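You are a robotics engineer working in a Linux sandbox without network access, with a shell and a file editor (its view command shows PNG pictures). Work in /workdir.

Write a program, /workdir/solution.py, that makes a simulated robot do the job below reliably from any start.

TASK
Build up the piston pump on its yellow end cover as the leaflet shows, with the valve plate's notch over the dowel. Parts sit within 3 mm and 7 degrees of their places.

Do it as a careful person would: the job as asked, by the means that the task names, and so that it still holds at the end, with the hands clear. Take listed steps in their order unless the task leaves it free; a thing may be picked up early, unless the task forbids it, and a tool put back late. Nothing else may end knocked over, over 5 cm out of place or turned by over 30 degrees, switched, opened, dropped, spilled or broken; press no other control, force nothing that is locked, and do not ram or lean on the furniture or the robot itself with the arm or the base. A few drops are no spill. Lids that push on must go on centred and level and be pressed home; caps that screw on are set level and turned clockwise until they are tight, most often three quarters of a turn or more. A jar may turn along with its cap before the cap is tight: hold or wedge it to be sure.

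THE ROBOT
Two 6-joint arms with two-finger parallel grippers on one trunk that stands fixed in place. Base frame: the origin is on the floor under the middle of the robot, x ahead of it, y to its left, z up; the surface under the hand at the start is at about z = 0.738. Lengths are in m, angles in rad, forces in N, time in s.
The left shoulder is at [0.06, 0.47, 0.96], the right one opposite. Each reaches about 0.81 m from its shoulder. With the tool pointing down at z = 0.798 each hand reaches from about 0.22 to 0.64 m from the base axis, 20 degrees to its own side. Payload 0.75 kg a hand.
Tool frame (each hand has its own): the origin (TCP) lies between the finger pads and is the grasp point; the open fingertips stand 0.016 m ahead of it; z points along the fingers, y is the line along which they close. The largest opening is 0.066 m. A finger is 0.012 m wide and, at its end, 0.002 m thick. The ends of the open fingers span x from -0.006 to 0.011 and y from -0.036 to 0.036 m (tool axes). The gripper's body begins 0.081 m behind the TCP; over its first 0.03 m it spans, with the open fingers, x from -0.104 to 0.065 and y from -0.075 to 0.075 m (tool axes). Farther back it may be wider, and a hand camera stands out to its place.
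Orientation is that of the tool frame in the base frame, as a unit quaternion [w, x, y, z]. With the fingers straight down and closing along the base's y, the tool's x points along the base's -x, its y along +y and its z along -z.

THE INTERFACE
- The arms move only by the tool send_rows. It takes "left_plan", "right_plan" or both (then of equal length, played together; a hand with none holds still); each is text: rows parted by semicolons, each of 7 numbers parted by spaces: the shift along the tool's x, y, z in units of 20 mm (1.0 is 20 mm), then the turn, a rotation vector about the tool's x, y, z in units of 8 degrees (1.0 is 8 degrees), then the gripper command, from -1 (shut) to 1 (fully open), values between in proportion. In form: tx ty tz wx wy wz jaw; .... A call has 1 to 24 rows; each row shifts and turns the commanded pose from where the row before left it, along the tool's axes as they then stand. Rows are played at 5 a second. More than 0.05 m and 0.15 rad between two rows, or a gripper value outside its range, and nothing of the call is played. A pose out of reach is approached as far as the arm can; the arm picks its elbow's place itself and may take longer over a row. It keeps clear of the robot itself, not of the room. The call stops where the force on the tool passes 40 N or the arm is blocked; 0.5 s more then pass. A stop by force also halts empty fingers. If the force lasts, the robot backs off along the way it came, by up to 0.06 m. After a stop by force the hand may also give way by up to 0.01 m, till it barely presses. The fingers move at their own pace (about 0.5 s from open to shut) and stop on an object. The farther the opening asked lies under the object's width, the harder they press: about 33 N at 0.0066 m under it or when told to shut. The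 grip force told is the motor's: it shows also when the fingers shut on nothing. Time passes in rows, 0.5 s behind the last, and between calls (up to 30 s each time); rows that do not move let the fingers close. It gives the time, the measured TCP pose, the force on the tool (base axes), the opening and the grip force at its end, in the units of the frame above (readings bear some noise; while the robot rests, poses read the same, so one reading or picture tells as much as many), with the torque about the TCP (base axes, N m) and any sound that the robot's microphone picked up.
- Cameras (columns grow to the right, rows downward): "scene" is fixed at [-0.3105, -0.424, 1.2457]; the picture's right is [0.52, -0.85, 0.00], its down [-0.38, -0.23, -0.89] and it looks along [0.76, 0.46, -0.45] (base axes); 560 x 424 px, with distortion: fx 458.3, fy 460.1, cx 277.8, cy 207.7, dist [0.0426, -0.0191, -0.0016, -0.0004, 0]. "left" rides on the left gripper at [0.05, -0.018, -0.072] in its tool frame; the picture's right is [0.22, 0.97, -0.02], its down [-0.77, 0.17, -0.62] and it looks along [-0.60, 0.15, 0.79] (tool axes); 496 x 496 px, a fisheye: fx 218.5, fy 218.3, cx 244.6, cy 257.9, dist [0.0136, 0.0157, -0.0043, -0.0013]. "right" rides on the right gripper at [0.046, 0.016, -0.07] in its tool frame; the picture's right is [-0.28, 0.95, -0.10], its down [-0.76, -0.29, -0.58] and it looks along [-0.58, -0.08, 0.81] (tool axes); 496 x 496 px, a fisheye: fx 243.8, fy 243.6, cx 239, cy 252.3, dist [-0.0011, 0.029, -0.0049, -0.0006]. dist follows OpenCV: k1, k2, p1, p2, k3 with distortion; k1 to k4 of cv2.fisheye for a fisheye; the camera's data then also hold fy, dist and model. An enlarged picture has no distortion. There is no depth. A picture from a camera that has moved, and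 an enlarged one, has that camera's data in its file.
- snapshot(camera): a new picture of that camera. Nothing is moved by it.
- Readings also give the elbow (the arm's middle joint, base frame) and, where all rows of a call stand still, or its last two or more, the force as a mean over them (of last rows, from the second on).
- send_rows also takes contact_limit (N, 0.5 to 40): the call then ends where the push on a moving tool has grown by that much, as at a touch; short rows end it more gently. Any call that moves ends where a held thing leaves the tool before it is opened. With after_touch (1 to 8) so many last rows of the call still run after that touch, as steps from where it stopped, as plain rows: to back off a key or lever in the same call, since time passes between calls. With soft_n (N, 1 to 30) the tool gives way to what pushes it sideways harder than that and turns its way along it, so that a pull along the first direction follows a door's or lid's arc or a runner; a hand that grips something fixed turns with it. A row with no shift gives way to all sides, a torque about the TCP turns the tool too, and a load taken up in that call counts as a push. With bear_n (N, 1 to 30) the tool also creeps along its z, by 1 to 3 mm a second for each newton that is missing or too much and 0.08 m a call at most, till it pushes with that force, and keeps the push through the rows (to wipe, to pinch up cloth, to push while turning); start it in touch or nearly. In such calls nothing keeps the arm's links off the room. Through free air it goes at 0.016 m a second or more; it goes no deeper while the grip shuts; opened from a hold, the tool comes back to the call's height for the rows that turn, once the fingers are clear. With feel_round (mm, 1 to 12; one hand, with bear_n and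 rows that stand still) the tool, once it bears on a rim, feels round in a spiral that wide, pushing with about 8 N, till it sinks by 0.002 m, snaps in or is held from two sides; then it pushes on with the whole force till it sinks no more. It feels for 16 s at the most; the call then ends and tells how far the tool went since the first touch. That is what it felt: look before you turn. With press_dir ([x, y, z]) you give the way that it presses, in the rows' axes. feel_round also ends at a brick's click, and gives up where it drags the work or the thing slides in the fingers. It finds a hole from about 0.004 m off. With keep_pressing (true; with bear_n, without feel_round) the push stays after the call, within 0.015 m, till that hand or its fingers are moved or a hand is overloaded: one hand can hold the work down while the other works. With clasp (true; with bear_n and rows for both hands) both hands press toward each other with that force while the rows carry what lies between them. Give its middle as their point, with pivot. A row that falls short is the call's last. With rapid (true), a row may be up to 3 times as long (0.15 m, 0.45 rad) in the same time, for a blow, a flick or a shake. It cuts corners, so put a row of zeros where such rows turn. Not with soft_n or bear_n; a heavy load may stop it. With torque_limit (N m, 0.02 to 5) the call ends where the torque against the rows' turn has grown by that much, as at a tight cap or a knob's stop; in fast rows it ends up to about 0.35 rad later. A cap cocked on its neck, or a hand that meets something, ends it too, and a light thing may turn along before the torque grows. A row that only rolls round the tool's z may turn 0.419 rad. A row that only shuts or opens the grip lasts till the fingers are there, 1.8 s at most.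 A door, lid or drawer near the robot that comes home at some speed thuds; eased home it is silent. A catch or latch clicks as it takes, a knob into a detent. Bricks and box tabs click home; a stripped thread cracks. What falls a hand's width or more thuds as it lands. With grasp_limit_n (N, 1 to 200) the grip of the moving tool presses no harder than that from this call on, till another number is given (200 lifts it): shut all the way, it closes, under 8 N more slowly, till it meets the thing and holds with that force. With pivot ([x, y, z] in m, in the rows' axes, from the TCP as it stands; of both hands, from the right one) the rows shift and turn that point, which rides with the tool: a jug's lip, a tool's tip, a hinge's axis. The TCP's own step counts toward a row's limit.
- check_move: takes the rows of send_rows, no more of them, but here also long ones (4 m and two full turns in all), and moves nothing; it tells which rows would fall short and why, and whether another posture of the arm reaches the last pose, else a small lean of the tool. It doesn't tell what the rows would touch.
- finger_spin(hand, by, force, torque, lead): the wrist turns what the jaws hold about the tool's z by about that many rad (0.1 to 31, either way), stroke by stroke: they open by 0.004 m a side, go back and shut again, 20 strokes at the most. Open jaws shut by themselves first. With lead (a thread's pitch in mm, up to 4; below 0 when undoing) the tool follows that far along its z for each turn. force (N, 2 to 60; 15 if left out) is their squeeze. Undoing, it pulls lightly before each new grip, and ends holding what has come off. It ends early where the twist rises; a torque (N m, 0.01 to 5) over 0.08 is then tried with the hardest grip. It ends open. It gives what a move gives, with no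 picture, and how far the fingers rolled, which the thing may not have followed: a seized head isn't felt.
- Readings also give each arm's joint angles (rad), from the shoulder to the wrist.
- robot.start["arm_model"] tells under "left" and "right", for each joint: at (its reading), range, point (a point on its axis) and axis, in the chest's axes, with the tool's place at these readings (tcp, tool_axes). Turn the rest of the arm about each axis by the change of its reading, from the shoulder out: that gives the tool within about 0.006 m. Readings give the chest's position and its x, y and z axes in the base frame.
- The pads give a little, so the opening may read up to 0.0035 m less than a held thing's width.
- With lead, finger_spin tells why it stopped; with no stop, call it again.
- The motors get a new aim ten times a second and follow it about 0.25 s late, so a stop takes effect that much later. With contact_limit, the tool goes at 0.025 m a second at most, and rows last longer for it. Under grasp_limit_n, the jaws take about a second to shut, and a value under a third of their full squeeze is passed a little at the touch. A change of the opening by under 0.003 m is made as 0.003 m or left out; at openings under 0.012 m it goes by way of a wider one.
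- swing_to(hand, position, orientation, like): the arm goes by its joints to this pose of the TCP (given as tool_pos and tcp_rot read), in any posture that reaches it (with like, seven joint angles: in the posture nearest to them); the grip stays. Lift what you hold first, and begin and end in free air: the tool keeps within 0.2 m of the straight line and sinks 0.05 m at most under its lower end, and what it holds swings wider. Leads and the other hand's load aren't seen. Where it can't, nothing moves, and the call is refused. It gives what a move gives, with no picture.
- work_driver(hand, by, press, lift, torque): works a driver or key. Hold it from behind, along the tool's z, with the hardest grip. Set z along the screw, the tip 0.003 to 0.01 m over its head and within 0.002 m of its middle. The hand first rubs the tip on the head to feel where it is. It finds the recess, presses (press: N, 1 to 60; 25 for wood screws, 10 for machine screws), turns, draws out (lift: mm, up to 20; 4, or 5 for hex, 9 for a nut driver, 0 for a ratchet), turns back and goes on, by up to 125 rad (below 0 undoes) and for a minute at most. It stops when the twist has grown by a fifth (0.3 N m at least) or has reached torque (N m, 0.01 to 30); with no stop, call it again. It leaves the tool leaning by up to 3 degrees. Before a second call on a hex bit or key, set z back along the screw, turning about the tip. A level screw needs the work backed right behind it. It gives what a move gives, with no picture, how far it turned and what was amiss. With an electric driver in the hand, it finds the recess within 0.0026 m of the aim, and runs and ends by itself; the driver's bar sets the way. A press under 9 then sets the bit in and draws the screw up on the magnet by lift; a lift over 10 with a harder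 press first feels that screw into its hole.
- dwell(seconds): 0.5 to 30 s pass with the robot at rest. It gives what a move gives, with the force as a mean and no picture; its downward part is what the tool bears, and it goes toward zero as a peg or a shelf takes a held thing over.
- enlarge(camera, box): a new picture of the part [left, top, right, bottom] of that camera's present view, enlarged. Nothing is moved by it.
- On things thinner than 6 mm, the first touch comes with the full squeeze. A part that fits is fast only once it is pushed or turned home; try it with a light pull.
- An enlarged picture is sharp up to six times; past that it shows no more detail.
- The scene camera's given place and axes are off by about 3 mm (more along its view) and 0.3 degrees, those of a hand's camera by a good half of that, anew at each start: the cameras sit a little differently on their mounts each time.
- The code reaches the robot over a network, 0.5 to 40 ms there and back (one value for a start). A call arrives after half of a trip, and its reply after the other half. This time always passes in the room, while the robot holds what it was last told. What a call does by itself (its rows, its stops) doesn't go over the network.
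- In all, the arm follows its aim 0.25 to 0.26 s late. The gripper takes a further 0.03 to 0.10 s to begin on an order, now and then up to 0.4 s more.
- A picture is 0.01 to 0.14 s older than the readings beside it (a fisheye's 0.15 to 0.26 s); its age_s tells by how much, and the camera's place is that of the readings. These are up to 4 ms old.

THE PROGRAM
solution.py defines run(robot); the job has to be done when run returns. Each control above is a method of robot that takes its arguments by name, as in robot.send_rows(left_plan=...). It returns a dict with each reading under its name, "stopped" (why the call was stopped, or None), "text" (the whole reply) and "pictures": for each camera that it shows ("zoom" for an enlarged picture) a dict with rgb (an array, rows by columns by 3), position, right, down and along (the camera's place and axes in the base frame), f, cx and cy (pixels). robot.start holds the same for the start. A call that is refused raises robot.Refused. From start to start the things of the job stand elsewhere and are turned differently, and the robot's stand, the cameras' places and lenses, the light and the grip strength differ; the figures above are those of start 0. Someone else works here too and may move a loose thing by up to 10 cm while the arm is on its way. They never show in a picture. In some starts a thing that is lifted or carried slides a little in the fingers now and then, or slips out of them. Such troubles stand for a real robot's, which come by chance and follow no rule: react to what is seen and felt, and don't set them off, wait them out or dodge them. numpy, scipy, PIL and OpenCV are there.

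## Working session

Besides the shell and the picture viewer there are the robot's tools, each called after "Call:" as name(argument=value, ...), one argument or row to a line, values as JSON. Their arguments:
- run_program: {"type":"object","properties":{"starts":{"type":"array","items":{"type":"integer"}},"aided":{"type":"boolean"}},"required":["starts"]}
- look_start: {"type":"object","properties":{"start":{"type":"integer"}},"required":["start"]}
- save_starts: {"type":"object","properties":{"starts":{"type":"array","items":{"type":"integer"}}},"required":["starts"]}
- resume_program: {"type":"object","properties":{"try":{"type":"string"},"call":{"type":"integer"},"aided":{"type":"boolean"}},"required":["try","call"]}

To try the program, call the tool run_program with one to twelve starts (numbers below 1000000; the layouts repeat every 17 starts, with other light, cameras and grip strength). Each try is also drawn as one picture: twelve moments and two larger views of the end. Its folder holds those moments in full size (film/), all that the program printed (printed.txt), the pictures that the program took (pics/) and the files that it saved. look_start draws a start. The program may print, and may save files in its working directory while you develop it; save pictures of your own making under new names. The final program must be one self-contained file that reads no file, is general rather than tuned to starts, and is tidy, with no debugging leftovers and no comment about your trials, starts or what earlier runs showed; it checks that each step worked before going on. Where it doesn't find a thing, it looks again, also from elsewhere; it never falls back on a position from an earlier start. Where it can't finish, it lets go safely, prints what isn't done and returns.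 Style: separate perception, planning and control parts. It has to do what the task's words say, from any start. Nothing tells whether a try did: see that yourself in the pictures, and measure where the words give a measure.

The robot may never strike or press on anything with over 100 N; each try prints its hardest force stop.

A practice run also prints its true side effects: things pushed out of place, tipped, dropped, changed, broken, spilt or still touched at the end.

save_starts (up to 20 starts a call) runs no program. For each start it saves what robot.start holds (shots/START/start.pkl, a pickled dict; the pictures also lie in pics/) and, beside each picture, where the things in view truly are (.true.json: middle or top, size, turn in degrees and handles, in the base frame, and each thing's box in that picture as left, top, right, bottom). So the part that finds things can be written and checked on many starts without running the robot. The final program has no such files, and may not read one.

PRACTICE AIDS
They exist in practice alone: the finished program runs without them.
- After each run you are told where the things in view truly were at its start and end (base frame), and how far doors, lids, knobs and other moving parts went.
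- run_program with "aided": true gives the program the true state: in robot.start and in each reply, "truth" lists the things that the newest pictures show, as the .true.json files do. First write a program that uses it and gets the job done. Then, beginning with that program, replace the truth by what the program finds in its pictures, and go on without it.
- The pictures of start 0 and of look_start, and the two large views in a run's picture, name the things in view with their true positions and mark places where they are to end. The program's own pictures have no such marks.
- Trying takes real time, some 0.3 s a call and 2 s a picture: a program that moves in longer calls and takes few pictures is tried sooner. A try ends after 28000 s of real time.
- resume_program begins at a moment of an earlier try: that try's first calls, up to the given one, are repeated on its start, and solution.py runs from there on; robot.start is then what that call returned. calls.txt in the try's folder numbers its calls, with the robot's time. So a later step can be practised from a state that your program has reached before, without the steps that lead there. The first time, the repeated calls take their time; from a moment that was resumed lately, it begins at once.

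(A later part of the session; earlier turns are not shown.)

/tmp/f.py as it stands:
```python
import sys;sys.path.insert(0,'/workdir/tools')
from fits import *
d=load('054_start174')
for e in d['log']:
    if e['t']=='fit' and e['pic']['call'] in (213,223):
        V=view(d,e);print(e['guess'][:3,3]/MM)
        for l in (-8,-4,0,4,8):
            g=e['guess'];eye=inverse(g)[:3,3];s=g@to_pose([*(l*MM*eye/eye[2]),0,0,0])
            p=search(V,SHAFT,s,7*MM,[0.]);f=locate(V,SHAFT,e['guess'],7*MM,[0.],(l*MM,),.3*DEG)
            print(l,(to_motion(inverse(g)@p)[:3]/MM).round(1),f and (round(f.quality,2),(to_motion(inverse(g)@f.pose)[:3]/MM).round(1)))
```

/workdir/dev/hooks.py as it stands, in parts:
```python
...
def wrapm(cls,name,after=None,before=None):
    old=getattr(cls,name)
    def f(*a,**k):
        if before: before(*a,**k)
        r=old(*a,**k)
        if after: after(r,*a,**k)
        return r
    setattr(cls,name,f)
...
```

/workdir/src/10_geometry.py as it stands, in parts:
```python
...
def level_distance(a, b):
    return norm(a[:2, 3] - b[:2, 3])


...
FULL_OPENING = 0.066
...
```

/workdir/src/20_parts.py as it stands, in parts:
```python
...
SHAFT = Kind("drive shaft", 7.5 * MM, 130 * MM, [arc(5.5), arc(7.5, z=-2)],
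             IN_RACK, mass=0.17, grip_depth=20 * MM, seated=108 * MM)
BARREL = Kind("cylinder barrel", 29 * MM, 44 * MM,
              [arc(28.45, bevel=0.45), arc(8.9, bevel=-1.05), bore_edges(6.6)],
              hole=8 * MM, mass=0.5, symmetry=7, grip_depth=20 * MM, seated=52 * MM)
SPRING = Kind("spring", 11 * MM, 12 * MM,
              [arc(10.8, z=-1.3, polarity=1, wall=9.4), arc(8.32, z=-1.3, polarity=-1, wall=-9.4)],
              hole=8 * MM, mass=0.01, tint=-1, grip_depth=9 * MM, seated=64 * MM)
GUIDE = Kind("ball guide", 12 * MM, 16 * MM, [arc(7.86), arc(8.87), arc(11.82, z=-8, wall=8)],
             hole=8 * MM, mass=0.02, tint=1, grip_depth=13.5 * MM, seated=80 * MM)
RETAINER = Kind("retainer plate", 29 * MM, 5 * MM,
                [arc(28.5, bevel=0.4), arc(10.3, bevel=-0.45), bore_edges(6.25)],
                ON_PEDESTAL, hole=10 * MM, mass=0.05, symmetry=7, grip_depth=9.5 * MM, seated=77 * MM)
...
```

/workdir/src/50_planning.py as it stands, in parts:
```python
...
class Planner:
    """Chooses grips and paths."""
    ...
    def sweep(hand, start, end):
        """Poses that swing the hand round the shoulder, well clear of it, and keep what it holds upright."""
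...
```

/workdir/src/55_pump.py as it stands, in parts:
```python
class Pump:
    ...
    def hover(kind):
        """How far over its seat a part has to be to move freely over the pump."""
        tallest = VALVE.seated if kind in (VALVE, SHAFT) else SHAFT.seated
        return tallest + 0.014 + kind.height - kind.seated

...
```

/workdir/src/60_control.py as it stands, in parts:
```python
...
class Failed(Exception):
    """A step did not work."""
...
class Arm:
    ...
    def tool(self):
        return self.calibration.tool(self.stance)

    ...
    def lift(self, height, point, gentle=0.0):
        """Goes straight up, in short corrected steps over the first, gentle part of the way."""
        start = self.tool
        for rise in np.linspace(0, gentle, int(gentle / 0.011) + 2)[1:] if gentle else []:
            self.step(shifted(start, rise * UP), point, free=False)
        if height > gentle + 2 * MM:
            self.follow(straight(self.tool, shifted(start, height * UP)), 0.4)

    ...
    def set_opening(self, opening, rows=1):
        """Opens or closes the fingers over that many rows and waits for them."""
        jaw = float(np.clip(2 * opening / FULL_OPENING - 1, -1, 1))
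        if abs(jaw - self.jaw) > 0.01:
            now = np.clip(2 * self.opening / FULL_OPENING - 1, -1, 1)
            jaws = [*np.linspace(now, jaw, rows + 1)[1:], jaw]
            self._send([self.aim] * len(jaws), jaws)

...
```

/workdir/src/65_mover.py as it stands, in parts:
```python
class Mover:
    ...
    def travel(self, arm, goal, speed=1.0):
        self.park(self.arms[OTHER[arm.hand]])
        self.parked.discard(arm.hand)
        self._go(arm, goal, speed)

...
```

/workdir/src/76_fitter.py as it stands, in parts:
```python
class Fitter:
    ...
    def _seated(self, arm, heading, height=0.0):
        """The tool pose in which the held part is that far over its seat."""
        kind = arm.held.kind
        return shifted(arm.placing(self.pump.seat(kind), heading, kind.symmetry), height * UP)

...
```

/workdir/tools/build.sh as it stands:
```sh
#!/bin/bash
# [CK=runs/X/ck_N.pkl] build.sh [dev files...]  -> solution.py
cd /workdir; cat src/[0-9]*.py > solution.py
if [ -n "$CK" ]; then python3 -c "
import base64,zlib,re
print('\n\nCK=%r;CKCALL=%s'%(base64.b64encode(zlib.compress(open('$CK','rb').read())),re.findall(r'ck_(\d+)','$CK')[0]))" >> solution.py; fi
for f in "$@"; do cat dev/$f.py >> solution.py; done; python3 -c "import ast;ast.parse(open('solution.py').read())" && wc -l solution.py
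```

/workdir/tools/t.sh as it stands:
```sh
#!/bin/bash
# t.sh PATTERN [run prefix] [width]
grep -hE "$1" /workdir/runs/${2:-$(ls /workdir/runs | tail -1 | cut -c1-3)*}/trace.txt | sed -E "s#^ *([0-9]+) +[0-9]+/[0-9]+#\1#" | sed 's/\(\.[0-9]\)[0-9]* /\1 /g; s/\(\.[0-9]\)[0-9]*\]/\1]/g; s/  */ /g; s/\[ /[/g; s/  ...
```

View /workdir/v/a.png

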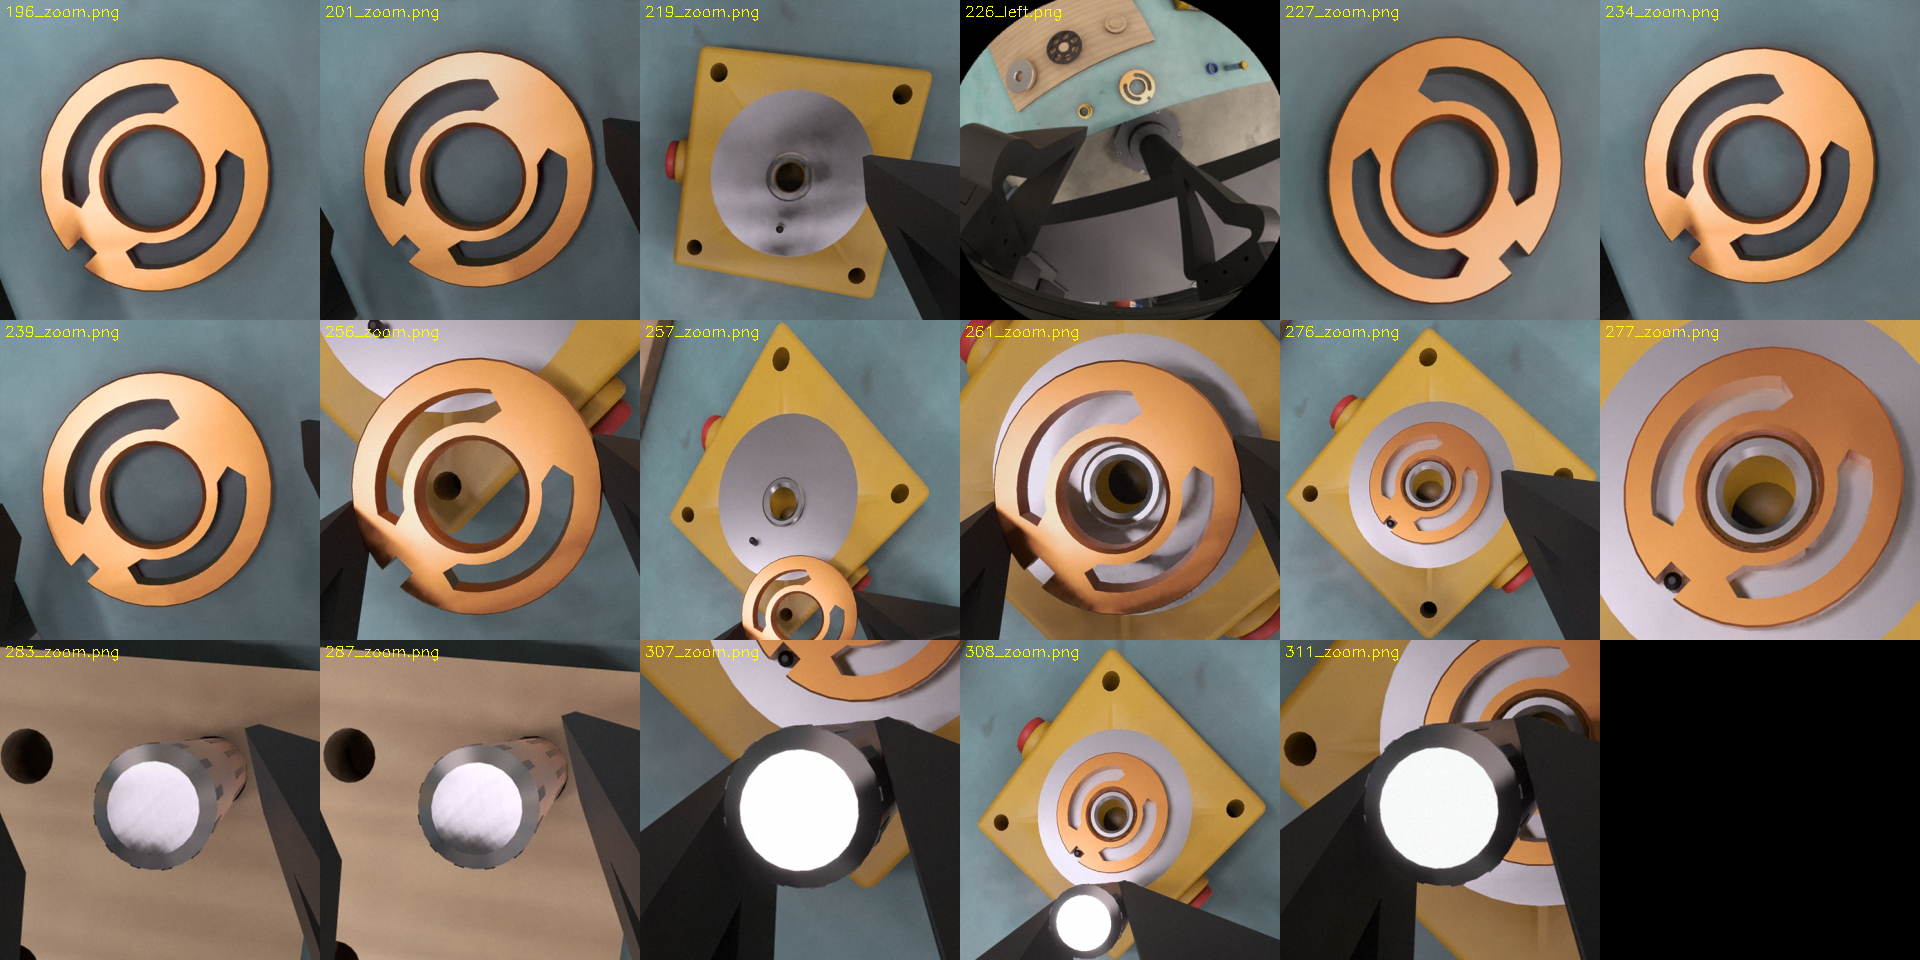

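```bash
cd /workdir && cat > dev/x_fall.py <<'E'
NPARTS=5
FALL=[SHAFT,BARREL,SPRING,GUIDE,RETAINER]
def _fall(f,arm,heading):
    k=arm.held.kind
    if k in FALL:
        FALL.remove(k)
        end=f._seated(arm,heading,f.pump.hover(k));P=Planner.sweep(arm.hand,arm.tool,end)
        P=[p for p in P[:int(len(P)*.6)+1] if level_distance(p,end)>.1] or P[:1]
        f.mover.travel(arm,P[-1],.7)
        print('fall',k.name,(arm.tool@arm.hold)[:3,3].round(3))
        arm.set_opening(FULL_OPENING);arm.lift(.03,arm.foot);arm.set_opening(0.)
        raise Failed('let fall')
wrapm(Fitter,'insert',before=_fall)
E
CK=runs/054_start179/ck_170.pkl tools/build.sh hooks resume x_fall
```

```text
2846 solution.py
```

Call:
resume_program(
  try="054_start179",
  call=170,
  aided=false,
)

```text
start 179: the program ran to its end; ended at 788 s after 458 calls; force stops 0; side effects: none; picture: runs/058_start179/film.png
truly, at the start (base frame, m): valve plate middle [0.439, 0.145, 0.762], turned 166.0 degrees; cylinder barrel middle [0.633, 0.245, 0.762], turned 88.0 degrees; barrel spring middle [0.337, 0.169, 0.746], turned 169.0 degrees; ball guide middle [0.512, 0.106, 0.757], turned 152.0 degrees; retainer plate middle [0.454, 0.232, 0.761], turned 69.0 degrees; drive shaft middle [0.375, -0.369, 0.809], turned -148.0 degrees; thrust plate middle [0.469, 0.318, 0.763], turned 117.0 degrees; pump piston middle [0.347, -0.051, 0.768], turned -46.0 degrees; pump piston middle [0.294, -0.116, 0.768], turned 174.0 degrees; pump piston middle [0.266, -0.354, 0.768], turned -142.0 degrees; pump piston middle [0.316, -0.435, 0.768], turned 62.0 degrees; pump piston middle [0.466, -0.203, 0.768], turned -172.0 degrees; pump piston middle [0.576, -0.306, 0.768], turned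 136.0 degrees; pump piston middle [0.465, -0.252, 0.768], turned 68.0 degrees; piston block middle [0.365, -0.302, 0.755], turned -103.0 degrees; pump end cover middle [0.47, -0.038, 0.76], turned -105.0 degrees
truly, at the end (base frame, m): valve plate middle [0.47, -0.038, 0.776], turned -105.0 degrees; cylinder barrel middle [0.47, -0.038, 0.802], turned 51.0 degrees; barrel spring middle [0.47, -0.038, 0.83], turned 151.0 degrees; ball guide middle [0.47, -0.039, 0.844], turned 173.0 degrees; retainer plate middle [0.47, -0.039, 0.847], turned 102.0 degrees; drive shaft middle [0.47, -0.038, 0.815], turned -119.0 degrees; thrust plate middle [0.468, 0.319, 0.763], turned 117.0 degrees; pump piston middle [0.347, -0.051, 0.768], turned -46.0 degrees; pump piston middle [0.294, -0.116, 0.768], turned 174.0 degrees; pump piston middle [0.266, -0.354, 0.768], turned -142.0 degrees; pump piston middle [0.316, -0.435, 0.768], turned 62.0 degrees; pump piston middle [0.466, -0.203, 0.768], turned -172.0 degrees; pump piston middle [0.576, -0.306, 0.768], turned 136.0 degrees; pump piston middle [0.465, -0.252, 0.768], turned 68.0 degrees; piston block middle [0.366, -0.301, 0.755], turned -103.0 degrees; parts board middle [0.5, 0.224, 0.751], turned -100.0 degrees
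fall drive shaft [ 0.47 -0.19  0.91]
Trying again: let fall
fall cylinder barrel [0.58 0.1  0.88]
Trying again: let fall
fall spring [0.42 0.06 0.84]
Trying again: let fall
fall ball guide [0.51 0.06 0.82]
Trying again: let fall
fall retainer plate [0.49 0.07 0.86]
Trying again: let fall
```

```bash
cd /workdir; tools/t.sh "PICK|TROUBLE|LYING|SETDOWN|SITS|ODD" '' 150 | head -70
```

```text
170 PICK drive shaft [374.0 -373.6 870.4] right lean 33 head 52 -> 81 cost 0.0 real 126 cpu 1
200 TROUBLE let fall
211 PICK drive shaft [466.4 -192.2 866.3] right lean 27 head 19 -> 31 cost 0.0 real 175 cpu 3
267 SITS drive shaft [0.4 0.0 -0.3] 0.0
267 PICK cylinder barrel [637.6 239.8 781.5] left lean 39 head 3 -> -36 cost 1.6 real 232 cpu 4
295 TROUBLE let fall
307 PICK cylinder barrel [578.2 102.7 789.1] left lean 39 head -51 -> -66 cost 1.9 real 287 cpu 7
365 SITS cylinder barrel [0. -0.2 -0.4] 1.2
365 PICK spring [341.4 164.7 748.9] left lean 39 head -72 -> -66 cost 1.9 real 371 cpu 8
387 TROUBLE let fall
399 PICK spring [424.1 57.0 748.2] left lean 39 head -14 -> -36 cost 2.1 real 408 cpu 10
451 SITS spring [0.3 -0.2 -0.0] 0.0
451 PICK ball guide [516.3 100.5 761.8] left lean 39 head -4 -> -36 cost 1.8 real 458 cpu 11
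475 TROUBLE let fall
487 PICK ball guide [510.3 58.6 752.0] left lean 33 head -97 -> -66 cost 2.1 real 493 cpu 12
541 SITS ball guide [-0.1 -0.3 -0.9] 0.0
541 PICK retainer plate [460.0 226.5 760.2] left lean 39 head -59 -> -76 cost 1.0 real 548 cpu 13
564 TROUBLE let fall
576 ODD retainer plate [487.2 65.4 747.6] tilt 12.1
576 PICK retainer plate [487.2 65.4 747.6] left lean 44 head -99 -> -56 cost 2.4 real 592 cpu 15
580 ODD retainer plate [487.4 65.6 747.7] tilt 11.8
584 ODD retainer plate [487.3 65.5 747.4] tilt 11.4
626 SITS retainer plate [-0.1 -0.7 0.0] 0.1
```

```bash
cd /workdir && sed -e 's/NPARTS=5/NPARTS=1/' -e 's/        print(.fall/        arm.follow(straight(arm.tool,arm.tool@to_pose([0,0,0,0,-.2,0])),.5)\n&/' dev/x_fall.py > dev/x_fall2.py; cat dev/x_fall2.py; CK=runs/054_start179/ck_170.pkl tools/build.sh hooks resume x_fall2
```

```text
NPARTS=1
FALL=[SHAFT,BARREL,SPRING,GUIDE,RETAINER]
def _fall(f,arm,heading):
    k=arm.held.kind
    if k in FALL:
        FALL.remove(k)
        end=f._seated(arm,heading,f.pump.hover(k));P=Planner.sweep(arm.hand,arm.tool,end)
        P=[p for p in P[:int(len(P)*.6)+1] if level_distance(p,end)>.1] or P[:1]
        f.mover.travel(arm,P[-1],.7)
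        arm.follow(straight(arm.tool,arm.tool@to_pose([0,0,0,0,-.2,0])),.5)
        print('fall',k.name,(arm.tool@arm.hold)[:3,3].round(3))
        arm.set_opening(FULL_OPENING);arm.lift(.03,arm.foot);arm.set_opening(0.)
        raise Failed('let fall')
wrapm(Fitter,'insert',before=_fall)
2847 solution.py
```

Call:
resume_program(
  try="054_start179",
  call=170,
  aided=false,
)

```text
start 179: the program ran to its end; ended at 420 s after 164 calls; force stops 0; side effects: none; picture: runs/059_start179/film.png
truly, at the start (base frame, m): valve plate middle [0.439, 0.145, 0.762], turned 166.0 degrees; cylinder barrel middle [0.633, 0.245, 0.762], turned 88.0 degrees; barrel spring middle [0.337, 0.169, 0.746], turned 169.0 degrees; ball guide middle [0.512, 0.106, 0.757], turned 152.0 degrees; retainer plate middle [0.454, 0.232, 0.761], turned 69.0 degrees; drive shaft middle [0.375, -0.369, 0.809], turned -148.0 degrees; thrust plate middle [0.469, 0.318, 0.763], turned 117.0 degrees; pump piston middle [0.347, -0.051, 0.768], turned -46.0 degrees; pump piston middle [0.294, -0.116, 0.768], turned 174.0 degrees; pump piston middle [0.266, -0.354, 0.768], turned -142.0 degrees; pump piston middle [0.316, -0.435, 0.768], turned 62.0 degrees; pump piston middle [0.466, -0.203, 0.768], turned -172.0 degrees; pump piston middle [0.576, -0.306, 0.768], turned 136.0 degrees; pump piston middle [0.465, -0.252, 0.768], turned 68.0 degrees; piston block middle [0.365, -0.302, 0.755], turned -103.0 degrees; pump end cover middle [0.47, -0.038, 0.76], turned -105.0 degrees
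truly, at the end (base frame, m): valve plate middle [0.47, -0.038, 0.776], turned -105.0 degrees; cylinder barrel middle [0.633, 0.245, 0.762], turned 88.0 degrees; barrel spring middle [0.337, 0.169, 0.746], turned 169.0 degrees; ball guide middle [0.511, 0.106, 0.757], turned 152.0 degrees; retainer plate middle [0.454, 0.233, 0.761], turned 68.0 degrees; drive shaft middle [0.47, -0.038, 0.815], turned -155.0 degrees; thrust plate middle [0.468, 0.319, 0.763], turned 117.0 degrees; pump piston middle [0.347, -0.051, 0.768], turned -46.0 degrees; pump piston middle [0.294, -0.116, 0.768], turned 174.0 degrees; pump piston middle [0.266, -0.354, 0.768], turned -142.0 degrees; pump piston middle [0.316, -0.435, 0.768], turned 62.0 degrees; pump piston middle [0.457, -0.232, 0.747], turned 163.0 degrees; pump piston middle [0.576, -0.306, 0.768], turned 136.0 degrees; pump piston middle [0.465, -0.252, 0.768], turned 68.0 degrees; piston block middle [0.365, -0.302, 0.755], turned -103.0 degrees; parts board middle [0.5, 0.224, 0.751], turned -100.0 degrees
fall drive shaft [ 0.47 -0.19  0.91]
Trying again: let fall
```

```bash
cd /workdir; tools/t.sh "PICK|TROUBLE|LYING|SETDOWN|SITS|ODD|HELD" '' 150 | head -70
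```

```text
170 PICK drive shaft [374.0 -373.6 870.4] right lean 33 head 52 -> 81 cost 0.0 real 1 cpu 1
201 TROUBLE let fall
214 LYING drive shaft True [455.3 -78.5 776.3] [-0.0 0.9 0.2]
214 PICK drive shaft [455.3 -78.5 776.3] right lean -63 head -86 -> -82 cost 1.9 real 49 cpu 3
218 LYING drive shaft True [466.1 -84.7 774.3] [0.0 0.9 0.2]
221 LYING drive shaft True [457.0 -81.1 777.0] [-0.0 0.9 0.2]
271 SETDOWN right drive shaft [390. -160. 866.3]
276 HELD drive shaft False [0. 0. 0.] [0. 0. 0.] tilt 0.4 M 0.04
286 PICK drive shaft [390. -159.3 868.0] right lean 27 head 68 -> 71 cost 0.0 real 120 cpu 4
310 HELD drive shaft True [-0.0 0.0 -0.0] [-0.0 -0.2 -0.8] tilt 0.3 M 0.11
314 HELD drive shaft True [-0.0 0.0 -0.0] [-0.0 -0.0 0.] tilt 0.1 M 0.07
332 SITS drive shaft [0.1 0.2 -0.5] 0.0
```

```bash
cd /workdir && tools/build.sh && python3 tools/lint.py; grep -nE "open\(|pickle|imwrite|truth|start [0-9]|trial|CK=" solution.py; tail -18 solution.py; ls runs | grep -E "start(21[4-9]|22[01689]|230)$"
```

```text
2723 solution.py
undefined top self
unused ['run']
unknown attrs {'heappush', 'heappop', 'cache', 'Refused', 'as_matrix', 'as_quat', 'from_quat', 'from_matrix'}
long []
        self.attempt(self.gather_pistons)
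        while self.pump.to_do():
            self.attempt(self.fit_next)


def run(robot):
    job = Job(robot)
    try:
        job.assemble()
        print("The pump is built up.")
    except TROUBLES as trouble:
        print(f"Stopping, as {trouble}. Not fitted: {', '.join(kind.name for kind in job.pump.to_do())}.")
    for _ in range(3):
        try:
            job.withdraw()
            return
        except TROUBLES as trouble:
            print(f"The hands are not clear yet: {trouble}")
```

Call:
run_program(
  starts=[214,215,216,217,218,219,220,221,226,228,229,230],
  aided=false,
)

```text
start 214: the program ran to its end; ended at 1362 s after 1233 calls; force stops 0; side effects: none; picture: runs/060_start214/film.png
truly, at the start (base frame, m): valve plate middle [0.421, 0.117, 0.771], turned -126.0 degrees; cylinder barrel middle [0.51, 0.175, 0.78], turned -136.0 degrees; barrel spring middle [0.26, 0.115, 0.755], turned 5.0 degrees; ball guide middle [0.485, 0.323, 0.766], turned -91.0 degrees; retainer plate middle [0.394, 0.201, 0.769], turned 88.0 degrees; drive shaft middle [0.483, -0.364, 0.818], turned 89.0 degrees; thrust plate middle [0.368, 0.285, 0.772], turned 46.0 degrees; pump piston middle [0.322, -0.054, 0.776], turned -8.0 degrees; pump piston middle [0.334, -0.238, 0.776], turned -27.0 degrees; pump piston middle [0.333, -0.352, 0.776], turned 163.0 degrees; pump piston middle [0.478, -0.458, 0.776], turned 119.0 degrees; pump piston middle [0.523, -0.142, 0.776], turned -19.0 degrees; pump piston middle [0.427, -0.188, 0.776], turned -143.0 degrees; pump piston middle [0.615, -0.281, 0.776], turned -168.0 degrees; pump end cover middle [0.466, -0.056, 0.768], turned -72.0 degrees; parts board middle [0.441, 0.215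, 0.759], turned -73.0 degrees
truly, at the end (base frame, m): valve plate middle [0.466, -0.057, 0.785], turned -73.0 degrees; cylinder barrel middle [0.467, -0.058, 0.811], turned -123.0 degrees; barrel spring middle [0.467, -0.058, 0.839], turned 22.0 degrees; ball guide middle [0.467, -0.058, 0.853], turned -42.0 degrees; retainer plate middle [0.467, -0.058, 0.855], turned 83.0 degrees; drive shaft middle [0.467, -0.058, 0.824], turned 35.0 degrees; thrust plate middle [0.467, -0.059, 0.868], turned 34.0 degrees; pump piston middle [0.483, -0.069, 0.836], turned 39.0 degrees; pump piston middle [0.447, -0.055, 0.835], turned -129.0 degrees; pump piston middle [0.456, -0.041, 0.836], turned 19.0 degrees; pump piston middle [0.473, -0.04, 0.836], turned -50.0 degrees; pump piston middle [0.453, -0.071, 0.835], turned -64.0 degrees; pump piston middle [0.485, -0.052, 0.836], turned -46.0 degrees; pump piston middle [0.469, -0.077, 0.835], turned -134.0 degrees; piston block middle [0.45, -0.305, 0.764], turned -82.0 degrees; parts board middle [0.441, 0.215, 0.759], turned -73.0 degrees
The pump is built up.

start 215: the program ran to its end; ended at 1440 s after 1285 calls; force stops 0; side effects: none; picture: runs/060_start215/film.png
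truly, at the start (base frame, m): valve plate middle [0.352, 0.124, 0.767], turned -170.0 degrees; cylinder barrel middle [0.577, 0.126, 0.767], turned 85.0 degrees; barrel spring middle [0.553, 0.224, 0.751], turned -180.0 degrees; ball guide middle [0.32, 0.017, 0.753], turned -100.0 degrees; retainer plate middle [0.339, 0.211, 0.766], turned -70.0 degrees; drive shaft middle [0.397, -0.289, 0.814], turned 139.0 degrees; thrust plate middle [0.323, 0.298, 0.768], turned 137.0 degrees; pump piston middle [0.375, -0.087, 0.773], turned 31.0 degrees; pump piston middle [0.354, -0.201, 0.777], turned 149.0 degrees; pump piston middle [0.443, -0.352, 0.773], turned -116.0 degrees; pump piston middle [0.559, -0.412, 0.773], turned 162.0 degrees; pump piston middle [0.573, -0.029, 0.773], turned -28.0 degrees; pump piston middle [0.637, -0.079, 0.773], turned -142.0 degrees; pump piston middle [0.6, -0.185, 0.773], turned -67.0 degrees; piston block middle [0.377, -0.224, 0.76], turned -95.0 degrees; pump end cover middle [0.473, -0.039, 0.765], turned -90.0 degrees
truly, at the end (base frame, m): valve plate middle [0.473, -0.039, 0.781], turned -91.0 degrees; cylinder barrel middle [0.474, -0.04, 0.807], turned 115.0 degrees; barrel spring middle [0.473, -0.04, 0.835], turned -175.0 degrees; ball guide middle [0.474, -0.04, 0.849], turned -78.0 degrees; retainer plate middle [0.474, -0.04, 0.852], turned 13.0 degrees; drive shaft middle [0.474, -0.04, 0.821], turned 90.0 degrees; thrust plate middle [0.474, -0.041, 0.865], turned 50.0 degrees; pump piston middle [0.486, -0.055, 0.832], turned 74.0 degrees; pump piston middle [0.47, -0.021, 0.832], turned -16.0 degrees; pump piston middle [0.469, -0.059, 0.832], turned -31.0 degrees; piston block middle [0.378, -0.224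, 0.76], turned -95.0 degrees; parts board middle [0.383, 0.218, 0.756], turned -81.0 degrees; pump end cover middle [0.473, -0.039, 0.765], turned -90.0 degrees
Trying again: stopped in row 1 (left hand): the held thing left the tool; the commanded pose is now the measured one
Trying again: the valve plate is no longer where it was
The pump is built up.

start 216: the program ran to its end; ended at 1427 s after 1291 calls; force stops 0; side effects: none; picture: runs/060_start216/film.png
truly, at the start (base frame, m): valve plate middle [0.494, 0.344, 0.77], turned 134.0 degrees; cylinder barrel middle [0.351, -0.022, 0.77], turned 12.0 degrees; barrel spring middle [0.581, 0.144, 0.763], turned 172.0 degrees; ball guide middle [0.351, 0.229, 0.756], turned -80.0 degrees; retainer plate middle [0.519, 0.17, 0.768], turned 98.0 degrees; drive shaft middle [0.506, -0.372, 0.817], turned -135.0 degrees; thrust plate middle [0.507, 0.257, 0.771], turned -68.0 degrees; pump piston middle [0.342, -0.105, 0.775], turned 109.0 degrees; pump piston middle [0.401, -0.105, 0.775], turned -124.0 degrees; pump piston middle [0.453, -0.332, 0.779], turned -39.0 degrees; pump piston middle [0.383, -0.337, 0.775], turned -147.0 degrees; pump piston middle [0.58, -0.082, 0.775], turned 161.0 degrees; pump piston middle [0.559, -0.147, 0.775], turned 10.0 degrees; pump piston middle [0.503, -0.33, 0.779], turned -29.0 degrees; pump end cover middle [0.501, -0.009, 0.767], turned -91.0 degrees; piston block middle [0.477, -0.31, 0.763], turned -87.0 degrees
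truly, at the end (base frame, m): valve plate middle [0.502, -0.009, 0.784], turned -93.0 degrees; cylinder barrel middle [0.501, -0.009, 0.81], turned 12.0 degrees; ball guide middle [0.501, -0.009, 0.852], turned -21.0 degrees; retainer plate middle [0.501, -0.009, 0.854], turned 166.0 degrees; drive shaft middle [0.501, -0.009, 0.823], turned -117.0 degrees; thrust plate middle [0.502, -0.009, 0.867], turned -70.0 degrees; pump piston middle [0.513, 0.006, 0.835], turned -110.0 degrees; pump piston middle [0.521, -0.009, 0.835], turned -32.0 degrees; pump piston middle [0.483, -0.017, 0.835], turned -79.0 degrees; pump piston middle [0.513, -0.025, 0.835], turned 58.0 degrees; pump piston middle [0.496, -0.028, 0.835], turned -24.0 degrees; piston block middle [0.479, -0.31, 0.763], turned -86.0 degrees; parts board middle [0.551, 0.264, 0.758], turned -82.0 degrees
Trying again: the ball guide is no longer where it was
Trying again: the retainer plate sits tight on its spigot
The pump is built up.

start 217: the program ran to its end; ended at 1917 s after 1686 calls; force stops 0; side effects: none; picture: runs/060_start217/film.png
truly, at the start (base frame, m): valve plate middle [0.358, 0.211, 0.757], turned -28.0 degrees; cylinder barrel middle [0.306, 0.039, 0.757], turned -32.0 degrees; barrel spring middle [0.604, 0.124, 0.741], turned 81.0 degrees; ball guide middle [0.403, 0.125, 0.743], turned 173.0 degrees; retainer plate middle [0.367, 0.3, 0.756], turned -122.0 degrees; drive shaft middle [0.381, -0.288, 0.804], turned 109.0 degrees; thrust plate middle [0.378, 0.386, 0.758], turned 157.0 degrees; pump piston middle [0.286, -0.173, 0.763], turned -104.0 degrees; pump piston middle [0.343, -0.198, 0.767], turned 12.0 degrees; pump piston middle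 [0.262, -0.21, 0.763], turned 33.0 degrees; pump piston middle [0.303, -0.367, 0.763], turned -36.0 degrees; pump piston middle [0.532, -0.12, 0.763], turned 140.0 degrees; pump piston middle [0.393, -0.205, 0.767], turned 135.0 degrees; pump piston middle [0.523, -0.259, 0.763], turned 53.0 degrees; parts board middle [0.415, 0.293, 0.746], turned -97.0 degrees; pump end cover middle [0.436, 0.018, 0.755], turned -100.0 degrees
truly, at the end (base frame, m): valve plate middle [0.436, 0.017, 0.771], turned -100.0 degrees; cylinder barrel middle [0.437, 0.017, 0.797], turned 55.0 degrees; barrel spring middle [0.436, 0.017, 0.825], turned 108.0 degrees; ball guide middle [0.436, 0.017, 0.839], turned -145.0 degrees; retainer plate middle [0.437, 0.016, 0.842], turned -99.0 degrees; drive shaft middle [0.436, 0.017, 0.81], turned 110.0 degrees; thrust plate middle [0.436, 0.016, 0.855], turned 101.0 degrees; pump piston middle [0.451, 0.03, 0.822], turned 4.0 degrees; pump piston middle [0.421, 0.028, 0.822], turned -108.0 degrees; pump piston middle [0.429, -0.002, 0.822], turned 37.0 degrees; pump piston middle [0.418, 0.011, 0.822], turned -96.0 degrees; pump piston middle [0.446, 0.0, 0.822], turned -160.0 degrees; pump piston middle [0.435, 0.036, 0.822], turned -48.0 degrees; pump piston middle [0.456, 0.013, 0.822], turned 152.0 degrees; parts board middle [0.416, 0.293, 0.746], turned -97.0 degrees; piston block middle [0.37, -0.22, 0.75], turned -98.0 degrees
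Trying again: the ball guide is no longer where it was
Trying again: the piston cannot be made out in the fingers
Trying again: the piston is no longer where it was
Trying again: the piston is out of reach
The pump is built up.

start 218: the program ran to its end; ended at 1480 s after 1374 calls; force stops 0; side effects: none; picture: runs/060_start218/film.png
truly, at the start (base frame, m): valve plate middle [0.354, 0.099, 0.765], turned 105.0 degrees; cylinder barrel middle [0.332, -0.113, 0.765], turned -101.0 degrees; barrel spring middle [0.415, 0.127, 0.758], turned 5.0 degrees; ball guide middle [0.591, 0.284, 0.751], turned 67.0 degrees; retainer plate middle [0.359, 0.186, 0.764], turned 82.0 degrees; drive shaft middle [0.486, -0.352, 0.812], turned -131.0 degrees; thrust plate middle [0.365, 0.275, 0.766], turned 46.0 degrees; pump piston middle [0.328, -0.242, 0.771], turned 97.0 degrees; pump piston middle [0.329, -0.334, 0.771], turned 79.0 degrees; pump piston middle [0.351, -0.287, 0.771], turned 5.0 degrees; pump piston middle [0.345, -0.422, 0.771], turned -77.0 degrees; pump piston middle [0.415, -0.178, 0.771], turned -154.0 degrees; pump piston middle [0.537, -0.147, 0.771], turned 83.0 degrees; pump piston middle [0.562, -0.26, 0.771], turned -127.0 degrees; parts board middle [0.407, 0.184, 0.754], turned -93.0 degrees; pump end cover middle [0.482, -0.041, 0.762], turned -85.0 degrees
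truly, at the end (base frame, m): valve plate middle [0.482, -0.041, 0.779], turned -86.0 degrees; cylinder barrel middle [0.482, -0.042, 0.805], turned -85.0 degrees; barrel spring middle [0.483, -0.042, 0.833], turned 26.0 degrees; ball guide middle [0.483, -0.042, 0.847], turned 102.0 degrees; retainer plate middle [0.483, -0.042, 0.849], turned 172.0 degrees; drive shaft middle [0.483, -0.042, 0.818], turned -164.0 degrees; thrust plate middle [0.483, -0.043, 0.862], turned 49.0 degrees; pump piston middle [0.466, -0.052, 0.83], turned 34.0 degrees; pump piston middle [0.48, -0.061, 0.83], turned 5.0 degrees; pump piston middle [0.476, -0.023, 0.83], turned 155.0 degrees; pump piston middle [0.502, -0.04, 0.83], turned -50.0 degrees; pump piston middle [0.496, -0.056, 0.83], turned 147.0 degrees; piston block middle [0.469, -0.286, 0.758], turned -97.0 degrees; parts board middle [0.406, 0.184, 0.754], turned -94.0 degrees; pump end cover middle [0.482, -0.041, 0.762], turned -85.0 degrees
The pump is built up.

start 219: the program ran to its end; ended at 1436 s after 1280 calls; force stops 0; side effects: none; picture: runs/060_start219/film.png
truly, at the start (base frame, m): valve plate middle [0.345, 0.037, 0.764], turned -37.0 degrees; cylinder barrel middle [0.562, 0.061, 0.764], turned 4.0 degrees; barrel spring middle [0.315, 0.319, 0.748], turned 141.0 degrees; ball guide middle [0.534, 0.29, 0.75], turned 99.0 degrees; retainer plate middle [0.328, 0.123, 0.762], turned 94.0 degrees; drive shaft middle [0.571, -0.392, 0.811], turned -81.0 degrees; thrust plate middle [0.308, 0.209, 0.765], turned 122.0 degrees; pump piston middle [0.405, -0.116, 0.769], turned -150.0 degrees; pump piston middle [0.527, -0.183, 0.769], turned 6.0 degrees; pump piston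 middle [0.378, -0.276, 0.769], turned 66.0 degrees; pump piston middle [0.415, -0.36, 0.769], turned 171.0 degrees; pump piston middle [0.559, -0.188, 0.769], turned 105.0 degrees; pump piston middle [0.627, -0.246, 0.769], turned 64.0 degrees; pump piston middle [0.661, -0.19, 0.769], turned -154.0 degrees; pump end cover middle [0.502, -0.083, 0.761], turned -66.0 degrees; piston block middle [0.531, -0.338, 0.757], turned -76.0 degrees
truly, at the end (base frame, m): valve plate middle [0.502, -0.082, 0.778], turned -67.0 degrees; cylinder barrel middle [0.501, -0.082, 0.804], turned 37.0 degrees; barrel spring middle [0.501, -0.082, 0.832], turned -124.0 degrees; ball guide middle [0.5, -0.081, 0.845], turned 108.0 degrees; retainer plate middle [0.501, -0.081, 0.848], turned 141.0 degrees; drive shaft middle [0.501, -0.082, 0.817], turned -92.0 degrees; thrust plate middle [0.499, -0.081, 0.861], turned 137.0 degrees; pump piston middle [0.518, -0.091, 0.828], turned -95.0 degrees; pump piston middle [0.481, -0.081, 0.828], turned 41.0 degrees; pump piston middle [0.504, -0.101, 0.828], turned 132.0 degrees; pump piston middle [0.488, -0.097, 0.828], turned -158.0 degrees; piston block middle [0.531, -0.338, 0.757], turned -76.0 degrees; parts board middle [0.374, 0.133, 0.752], turned -78.0 degrees; pump end cover middle [0.502, -0.082, 0.761], turned -66.0 degrees
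Trying again: the spring is no longer where it was
The pump is built up.

start 220: the program ran to its end; ended at 1581 s after 1398 calls; force stops 0; side effects: none; picture: runs/060_start220/film.png
truly, at the start (base frame, m): valve plate middle [0.365, 0.216, 0.759], turned 169.0 degrees; cylinder barrel middle [0.459, 0.339, 0.768], turned -1.0 degrees; barrel spring middle [0.627, 0.239, 0.743], turned 116.0 degrees; ball guide middle [0.365, 0.039, 0.745], turned 75.0 degrees; retainer plate middle [0.382, 0.13, 0.757], turned -77.0 degrees; drive shaft middle [0.556, -0.31, 0.806], turned 74.0 degrees; thrust plate middle [0.348, 0.302, 0.76], turned -1.0 degrees; pump piston middle [0.394, -0.196, 0.764], turned -79.0 degrees; pump piston middle [0.486, -0.241, 0.768], turned -9.0 degrees; pump piston middle [0.398, -0.297, 0.764], turned -145.0 degrees; pump piston middle [0.387, -0.4, 0.764], turned -77.0 degrees; pump piston middle [0.564, 0.002, 0.764], turned -154.0 degrees; pump piston middle [0.534, -0.228, 0.768], turned -6.0 degrees; pump piston middle [0.603, -0.145, 0.764], turned 21.0 degrees; parts board middle [0.412, 0.225, 0.747], turned -79.0 degrees; pump end cover middle [0.483, -0.009, 0.756], turned -76.0 degrees
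truly, at the end (base frame, m): valve plate middle [0.483, -0.01, 0.773], turned -77.0 degrees; cylinder barrel middle [0.483, -0.011, 0.799], turned 27.0 degrees; barrel spring middle [0.482, -0.01, 0.827], turned 134.0 degrees; ball guide middle [0.482, -0.011, 0.841], turned 91.0 degrees; retainer plate middle [0.482, -0.011, 0.843], turned -76.0 degrees; drive shaft middle [0.482, -0.011, 0.812], turned -23.0 degrees; thrust plate middle [0.482, -0.012, 0.856], turned 10.0 degrees; pump piston middle [0.463, -0.007, 0.824], turned 174.0 degrees; pump piston middle [0.49, 0.007, 0.824], turned 142.0 degrees; pump piston middle [0.468, -0.023, 0.823], turned 171.0 degrees; pump piston middle [0.483, -0.03, 0.823], turned -57.0 degrees; pump piston middle [0.473, 0.007, 0.824], turned -13.0 degrees; pump piston middle [0.498, -0.023, 0.824], turned 61.0 degrees; pump piston middle [0.501, -0.006, 0.824], turned 137.0 degrees; piston block middle [0.515, -0.254, 0.752], turned -76.0 degrees; parts board middle [0.411, 0.227, 0.747], turned -79.0 degrees
Trying again: the retainer plate sits tight on its spigot
The pump is built up.

start 221: the program ran to its end; ended at 1430 s after 1265 calls; force stops 0; side effects: none; picture: runs/060_start221/film.png
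truly, at the start (base frame, m): valve plate middle [0.4, 0.194, 0.771], turned 22.0 degrees; cylinder barrel middle [0.671, 0.183, 0.771], turned -27.0 degrees; barrel spring middle [0.501, 0.265, 0.764], turned 157.0 degrees; ball guide middle [0.595, 0.38, 0.757], turned 25.0 degrees; retainer plate middle [0.38, 0.108, 0.769], turned 76.0 degrees; drive shaft middle [0.417, -0.388, 0.818], turned -79.0 degrees; thrust plate middle [0.421, 0.279, 0.772], turned -1.0 degrees; pump piston middle [0.282, -0.06, 0.776], turned -112.0 degrees; pump piston middle [0.252, -0.28, 0.776], turned -88.0 degrees; pump piston middle [0.362, -0.353, 0.78], turned -48.0 degrees; pump piston middle [0.263, -0.355, 0.776], turned -37.0 degrees; pump piston middle [0.536, -0.181, 0.776], turned -76.0 degrees; pump piston middle [0.397, -0.164, 0.776], turned -95.0 degrees; pump piston middle [0.411, -0.347, 0.78], turned 35.0 degrees; parts board middle [0.447, 0.182, 0.759], turned -104.0 degrees; pump end cover middle [0.456, -0.071, 0.768], turned -121.0 degrees
truly, at the end (base frame, m): valve plate middle [0.457, -0.07, 0.785], turned -122.0 degrees; cylinder barrel middle [0.455, -0.071, 0.811], turned -17.0 degrees; barrel spring middle [0.456, -0.071, 0.839], turned 160.0 degrees; ball guide middle [0.456, -0.071, 0.853], turned 55.0 degrees; retainer plate middle [0.456, -0.071, 0.855], turned 136.0 degrees; drive shaft middle [0.456, -0.071, 0.824], turned -69.0 degrees; thrust plate middle [0.455, -0.071, 0.868], turned -7.0 degrees; pump piston middle [0.472, -0.081, 0.836], turned -68.0 degrees; pump piston middle [0.445, -0.055, 0.836], turned -169.0 degrees; pump piston middle [0.458, -0.09, 0.836], turned -25.0 degrees; pump piston middle [0.474, -0.064, 0.836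], turned 19.0 degrees; pump piston middle [0.461, -0.052, 0.836], turned -129.0 degrees; piston block middle [0.385, -0.329, 0.764], turned -82.0 degrees; parts board middle [0.449, 0.185, 0.759], turned -103.0 degrees; pump end cover middle [0.456, -0.071, 0.768], turned -121.0 degrees
Trying again: the retainer plate sits tight on its spigot
The pump is built up.

start 226: the program ran to its end; ended at 1402 s after 1304 calls; force stops 0; side effects: none; picture: runs/060_start226/film.png
truly, at the start (base frame, m): valve plate middle [0.325, 0.175, 0.769], turned -170.0 degrees; cylinder barrel middle [0.34, -0.086, 0.769], turned -158.0 degrees; barrel spring middle [0.569, 0.177, 0.753], turned -95.0 degrees; ball guide middle [0.386, 0.387, 0.764], turned -169.0 degrees; retainer plate middle [0.319, 0.264, 0.768], turned 117.0 degrees; drive shaft middle [0.534, -0.327, 0.816], turned -52.0 degrees; thrust plate middle [0.315, 0.351, 0.77], turned -155.0 degrees; pump piston middle [0.401, -0.271, 0.775], turned 53.0 degrees; pump piston middle [0.326, -0.292, 0.775], turned 10.0 degrees; pump piston middle [0.357, -0.329, 0.775], turned 136.0 degrees; pump piston middle [0.414, -0.376, 0.775], turned -3.0 degrees; pump piston middle [0.403, -0.148, 0.775], turned 180.0 degrees; pump piston middle [0.53, -0.243, 0.779], turned -157.0 degrees; pump piston middle [0.68, -0.278, 0.775], turned 122.0 degrees; parts board middle [0.368, 0.266, 0.758], turned -87.0 degrees; pump end cover middle [0.483, -0.006, 0.766], turned -80.0 degrees
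truly, at the end (base frame, m): valve plate middle [0.483, -0.006, 0.783], turned -80.0 degrees; cylinder barrel middle [0.483, -0.007, 0.809], turned -130.0 degrees; barrel spring middle [0.483, -0.007, 0.837], turned -83.0 degrees; ball guide middle [0.483, -0.007, 0.851], turned -172.0 degrees; retainer plate middle [0.483, -0.007, 0.853], turned 178.0 degrees; drive shaft middle [0.483, -0.007, 0.822], turned -101.0 degrees; thrust plate middle [0.484, -0.007, 0.866], turned 132.0 degrees; pump piston middle [0.492, 0.01, 0.834], turned -175.0 degrees; pump piston middle [0.468, -0.019, 0.834], turned -60.0 degrees; pump piston middle [0.483, -0.026, 0.833], turned 138.0 degrees; pump piston middle [0.464, -0.002, 0.834], turned -107.0 degrees; pump piston middle [0.475, 0.011, 0.834], turned -7.0 degrees; pump piston middle [0.498, -0.019, 0.834], turned -91.0 degrees; pump piston middle [0.502, -0.003, 0.834], turned -105.0 degrees; parts board middle [0.368, 0.267, 0.758], turned -87.0 degrees; piston block middle [0.507, -0.265, 0.762], turned -88.0 degrees
Trying again: the cylinder barrel is no longer where it was
The pump is built up.

start 228: the program ran to its end; ended at 1551 s after 1365 calls; force stops 0; side effects: none; picture: runs/060_start228/film.png
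truly, at the start (base frame, m): valve plate middle [0.444, 0.083, 0.761], turned 96.0 degrees; cylinder barrel middle [0.579, 0.1, 0.77], turned 24.0 degrees; barrel spring middle [0.339, -0.061, 0.745], turned 131.0 degrees; ball guide middle [0.32, 0.175, 0.747], turned -171.0 degrees; retainer plate middle [0.433, 0.17, 0.76], turned 93.0 degrees; drive shaft middle [0.514, -0.389, 0.808], turned -68.0 degrees; thrust plate middle [0.422, 0.257, 0.762], turned 63.0 degrees; pump piston middle [0.337, -0.097, 0.767], turned 75.0 degrees; pump piston middle [0.456, -0.31, 0.771], turned 119.0 degrees; pump piston middle [0.374, -0.337, 0.767], turned -86.0 degrees; pump piston middle [0.533, -0.475, 0.767], turned 144.0 degrees; pump piston middle [0.53, -0.236, 0.767], turned 100.0 degrees; pump piston middle [0.506, -0.305, 0.771], turned -66.0 degrees; pump piston middle [0.602, -0.316, 0.767], turned -28.0 degrees; parts board middle [0.48, 0.176, 0.75], turned -83.0 degrees; pump end cover middle [0.51, -0.087, 0.759], turned -93.0 degrees
truly, at the end (base frame, m): valve plate middle [0.51, -0.088, 0.775], turned -94.0 degrees; cylinder barrel middle [0.51, -0.088, 0.801], turned 63.0 degrees; ball guide middle [0.51, -0.088, 0.843], turned -137.0 degrees; retainer plate middle [0.509, -0.087, 0.846], turned 114.0 degrees; drive shaft middle [0.51, -0.088, 0.815], turned -121.0 degrees; thrust plate middle [0.509, -0.087, 0.859], turned 32.0 degrees; pump piston middle [0.522, -0.073, 0.826], turned -87.0 degrees; pump piston middle [0.492, -0.079, 0.826], turned -176.0 degrees; pump piston middle [0.492, -0.096, 0.826], turned 130.0 degrees; pump piston middle [0.522, -0.103, 0.826], turned 151.0 degrees; pump piston middle [0.505, -0.107, 0.826], turned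 -55.0 degrees; pump piston middle [0.506, -0.069, 0.826], turned -161.0 degrees; piston block middle [0.49, -0.328, 0.754], turned -87.0 degrees; parts board middle [0.481, 0.176, 0.75], turned -83.0 degrees; pump end cover middle [0.51, -0.088, 0.759], turned -93.0 degrees
Trying again: stopped in row 5 (right hand): the held thing left the tool; the commanded pose is now the measured one
The pump is built up.

start 229: the program ran to its end; ended at 1484 s after 1313 calls; force stops 0; side effects: none; picture: runs/060_start229/film.png
truly, at the start (base frame, m): valve plate middle [0.318, 0.069, 0.763], turned 165.0 degrees; cylinder barrel middle [0.295, 0.353, 0.763], turned -167.0 degrees; barrel spring middle [0.337, 0.129, 0.756], turned -56.0 degrees; ball guide middle [0.583, 0.195, 0.749], turned -78.0 degrees; retainer plate middle [0.281, 0.148, 0.762], turned 120.0 degrees; drive shaft middle [0.709, -0.261, 0.81], turned 48.0 degrees; thrust plate middle [0.246, 0.229, 0.764], turned 142.0 degrees; pump piston middle [0.555, -0.328, 0.769], turned -10.0 degrees; pump piston middle [0.541, -0.245, 0.769], turned -139.0 degrees; pump piston middle [0.596, -0.403, 0.769], turned 15.0 degrees; pump piston middle [0.719, -0.377, 0.769], turned -145.0 degrees; pump piston middle [0.643, 0.007, 0.769], turned 97.0 degrees; pump piston middle [0.658, -0.194, 0.773], turned -132.0 degrees; pump piston middle [0.612, -0.367, 0.769], turned 118.0 degrees; parts board middle [0.326, 0.169, 0.752], turned -66.0 degrees; piston block middle [0.651, -0.226, 0.756], turned -52.0 degrees
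truly, at the end (base frame, m): valve plate middle [0.559, -0.027, 0.777], turned -59.0 degrees; cylinder barrel middle [0.558, -0.028, 0.803], turned -57.0 degrees; barrel spring middle [0.559, -0.028, 0.831], turned -41.0 degrees; ball guide middle [0.558, -0.028, 0.845], turned -18.0 degrees; retainer plate middle [0.558, -0.028, 0.847], turned 149.0 degrees; drive shaft middle [0.558, -0.027, 0.816], turned 22.0 degrees; thrust plate middle [0.557, -0.027, 0.861], turned -160.0 degrees; pump piston middle [0.56, -0.008, 0.828], turned 169.0 degrees; pump piston middle [0.575, -0.017, 0.828], turned -25.0 degrees; pump piston middle [0.577, -0.034, 0.828], turned 101.0 degrees; pump piston middle [0.548, -0.044, 0.828], turned -149.0 degrees; pump piston middle [0.544, -0.014, 0.828], turned -57.0 degrees; pump piston middle [0.539, -0.03, 0.828], turned 162.0 degrees; pump piston middle [0.565, -0.046, 0.828], turned -179.0 degrees; parts board middle [0.325, 0.169, 0.752], turned -66.0 degrees; piston block middle [0.649, -0.224, 0.756], turned -53.0 degrees
The pump is built up.

start 230: the program ran to its end; ended at 1671 s after 1403 calls; force stops 0; side effects: none; picture: runs/060_start230/film.png
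truly, at the start (base frame, m): valve plate middle [0.439, 0.145, 0.765], turned 166.0 degrees; cylinder barrel middle [0.633, 0.245, 0.765], turned 88.0 degrees; barrel spring middle [0.337, 0.169, 0.749], turned 169.0 degrees; ball guide middle [0.512, 0.106, 0.76], turned 152.0 degrees; retainer plate middle [0.454, 0.232, 0.763], turned 69.0 degrees; drive shaft middle [0.375, -0.369, 0.812], turned -148.0 degrees; thrust plate middle [0.469, 0.318, 0.766], turned 117.0 degrees; pump piston middle [0.347, -0.051, 0.77], turned -46.0 degrees; pump piston middle [0.294, -0.116, 0.77], turned 174.0 degrees; pump piston middle [0.266, -0.354, 0.77], turned -142.0 degrees; pump piston middle [0.316, -0.435, 0.77], turned 62.0 degrees; pump piston middle [0.466, -0.203, 0.77], turned -172.0 degrees; pump piston middle [0.576, -0.306, 0.77], turned 136.0 degrees; pump piston middle [0.465, -0.252, 0.77], turned 68.0 degrees; piston block middle [0.365, -0.302, 0.758], turned -103.0 degrees; pump end cover middle [0.47, -0.038, 0.762], turned -105.0 degrees
truly, at the end (base frame, m): valve plate middle [0.47, -0.038, 0.779], turned -106.0 degrees; cylinder barrel middle [0.471, -0.039, 0.805], turned 101.0 degrees; barrel spring middle [0.471, -0.039, 0.833], turned -133.0 degrees; ball guide middle [0.471, -0.039, 0.846], turned 166.0 degrees; retainer plate middle [0.471, -0.039, 0.849], turned 50.0 degrees; drive shaft middle [0.471, -0.039, 0.818], turned 176.0 degrees; thrust plate middle [0.471, -0.039, 0.862], turned 61.0 degrees; pump piston middle [0.462, -0.056, 0.829], turned -5.0 degrees; pump piston middle [0.471, -0.019, 0.829], turned -21.0 degrees; pump piston middle [0.452, -0.042, 0.829], turned 125.0 degrees; pump piston middle [0.456, -0.026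, 0.829], turned -55.0 degrees; pump piston middle [0.49, -0.044, 0.83], turned -93.0 degrees; pump piston middle [0.479, -0.057, 0.83], turned -145.0 degrees; pump piston middle [0.487, -0.027, 0.829], turned -157.0 degrees; piston block middle [0.367, -0.303, 0.758], turned -102.0 degrees; parts board middle [0.505, 0.226, 0.753], turned -101.0 degrees
Trying again: the ball guide is no longer where it was
Trying again: stopped in row 7 (right hand): the held thing left the tool; the commanded pose is now the measured one
Trying again: stopped in row 5 (left hand): the held thing left the tool; the commanded pose is now the measured one
Trying again: stopped in row 3 (left hand): the held thing left the tool; the commanded pose is now the measured one
Trying again: the fingers do not get round the thrust plate
The pump is built up.
```

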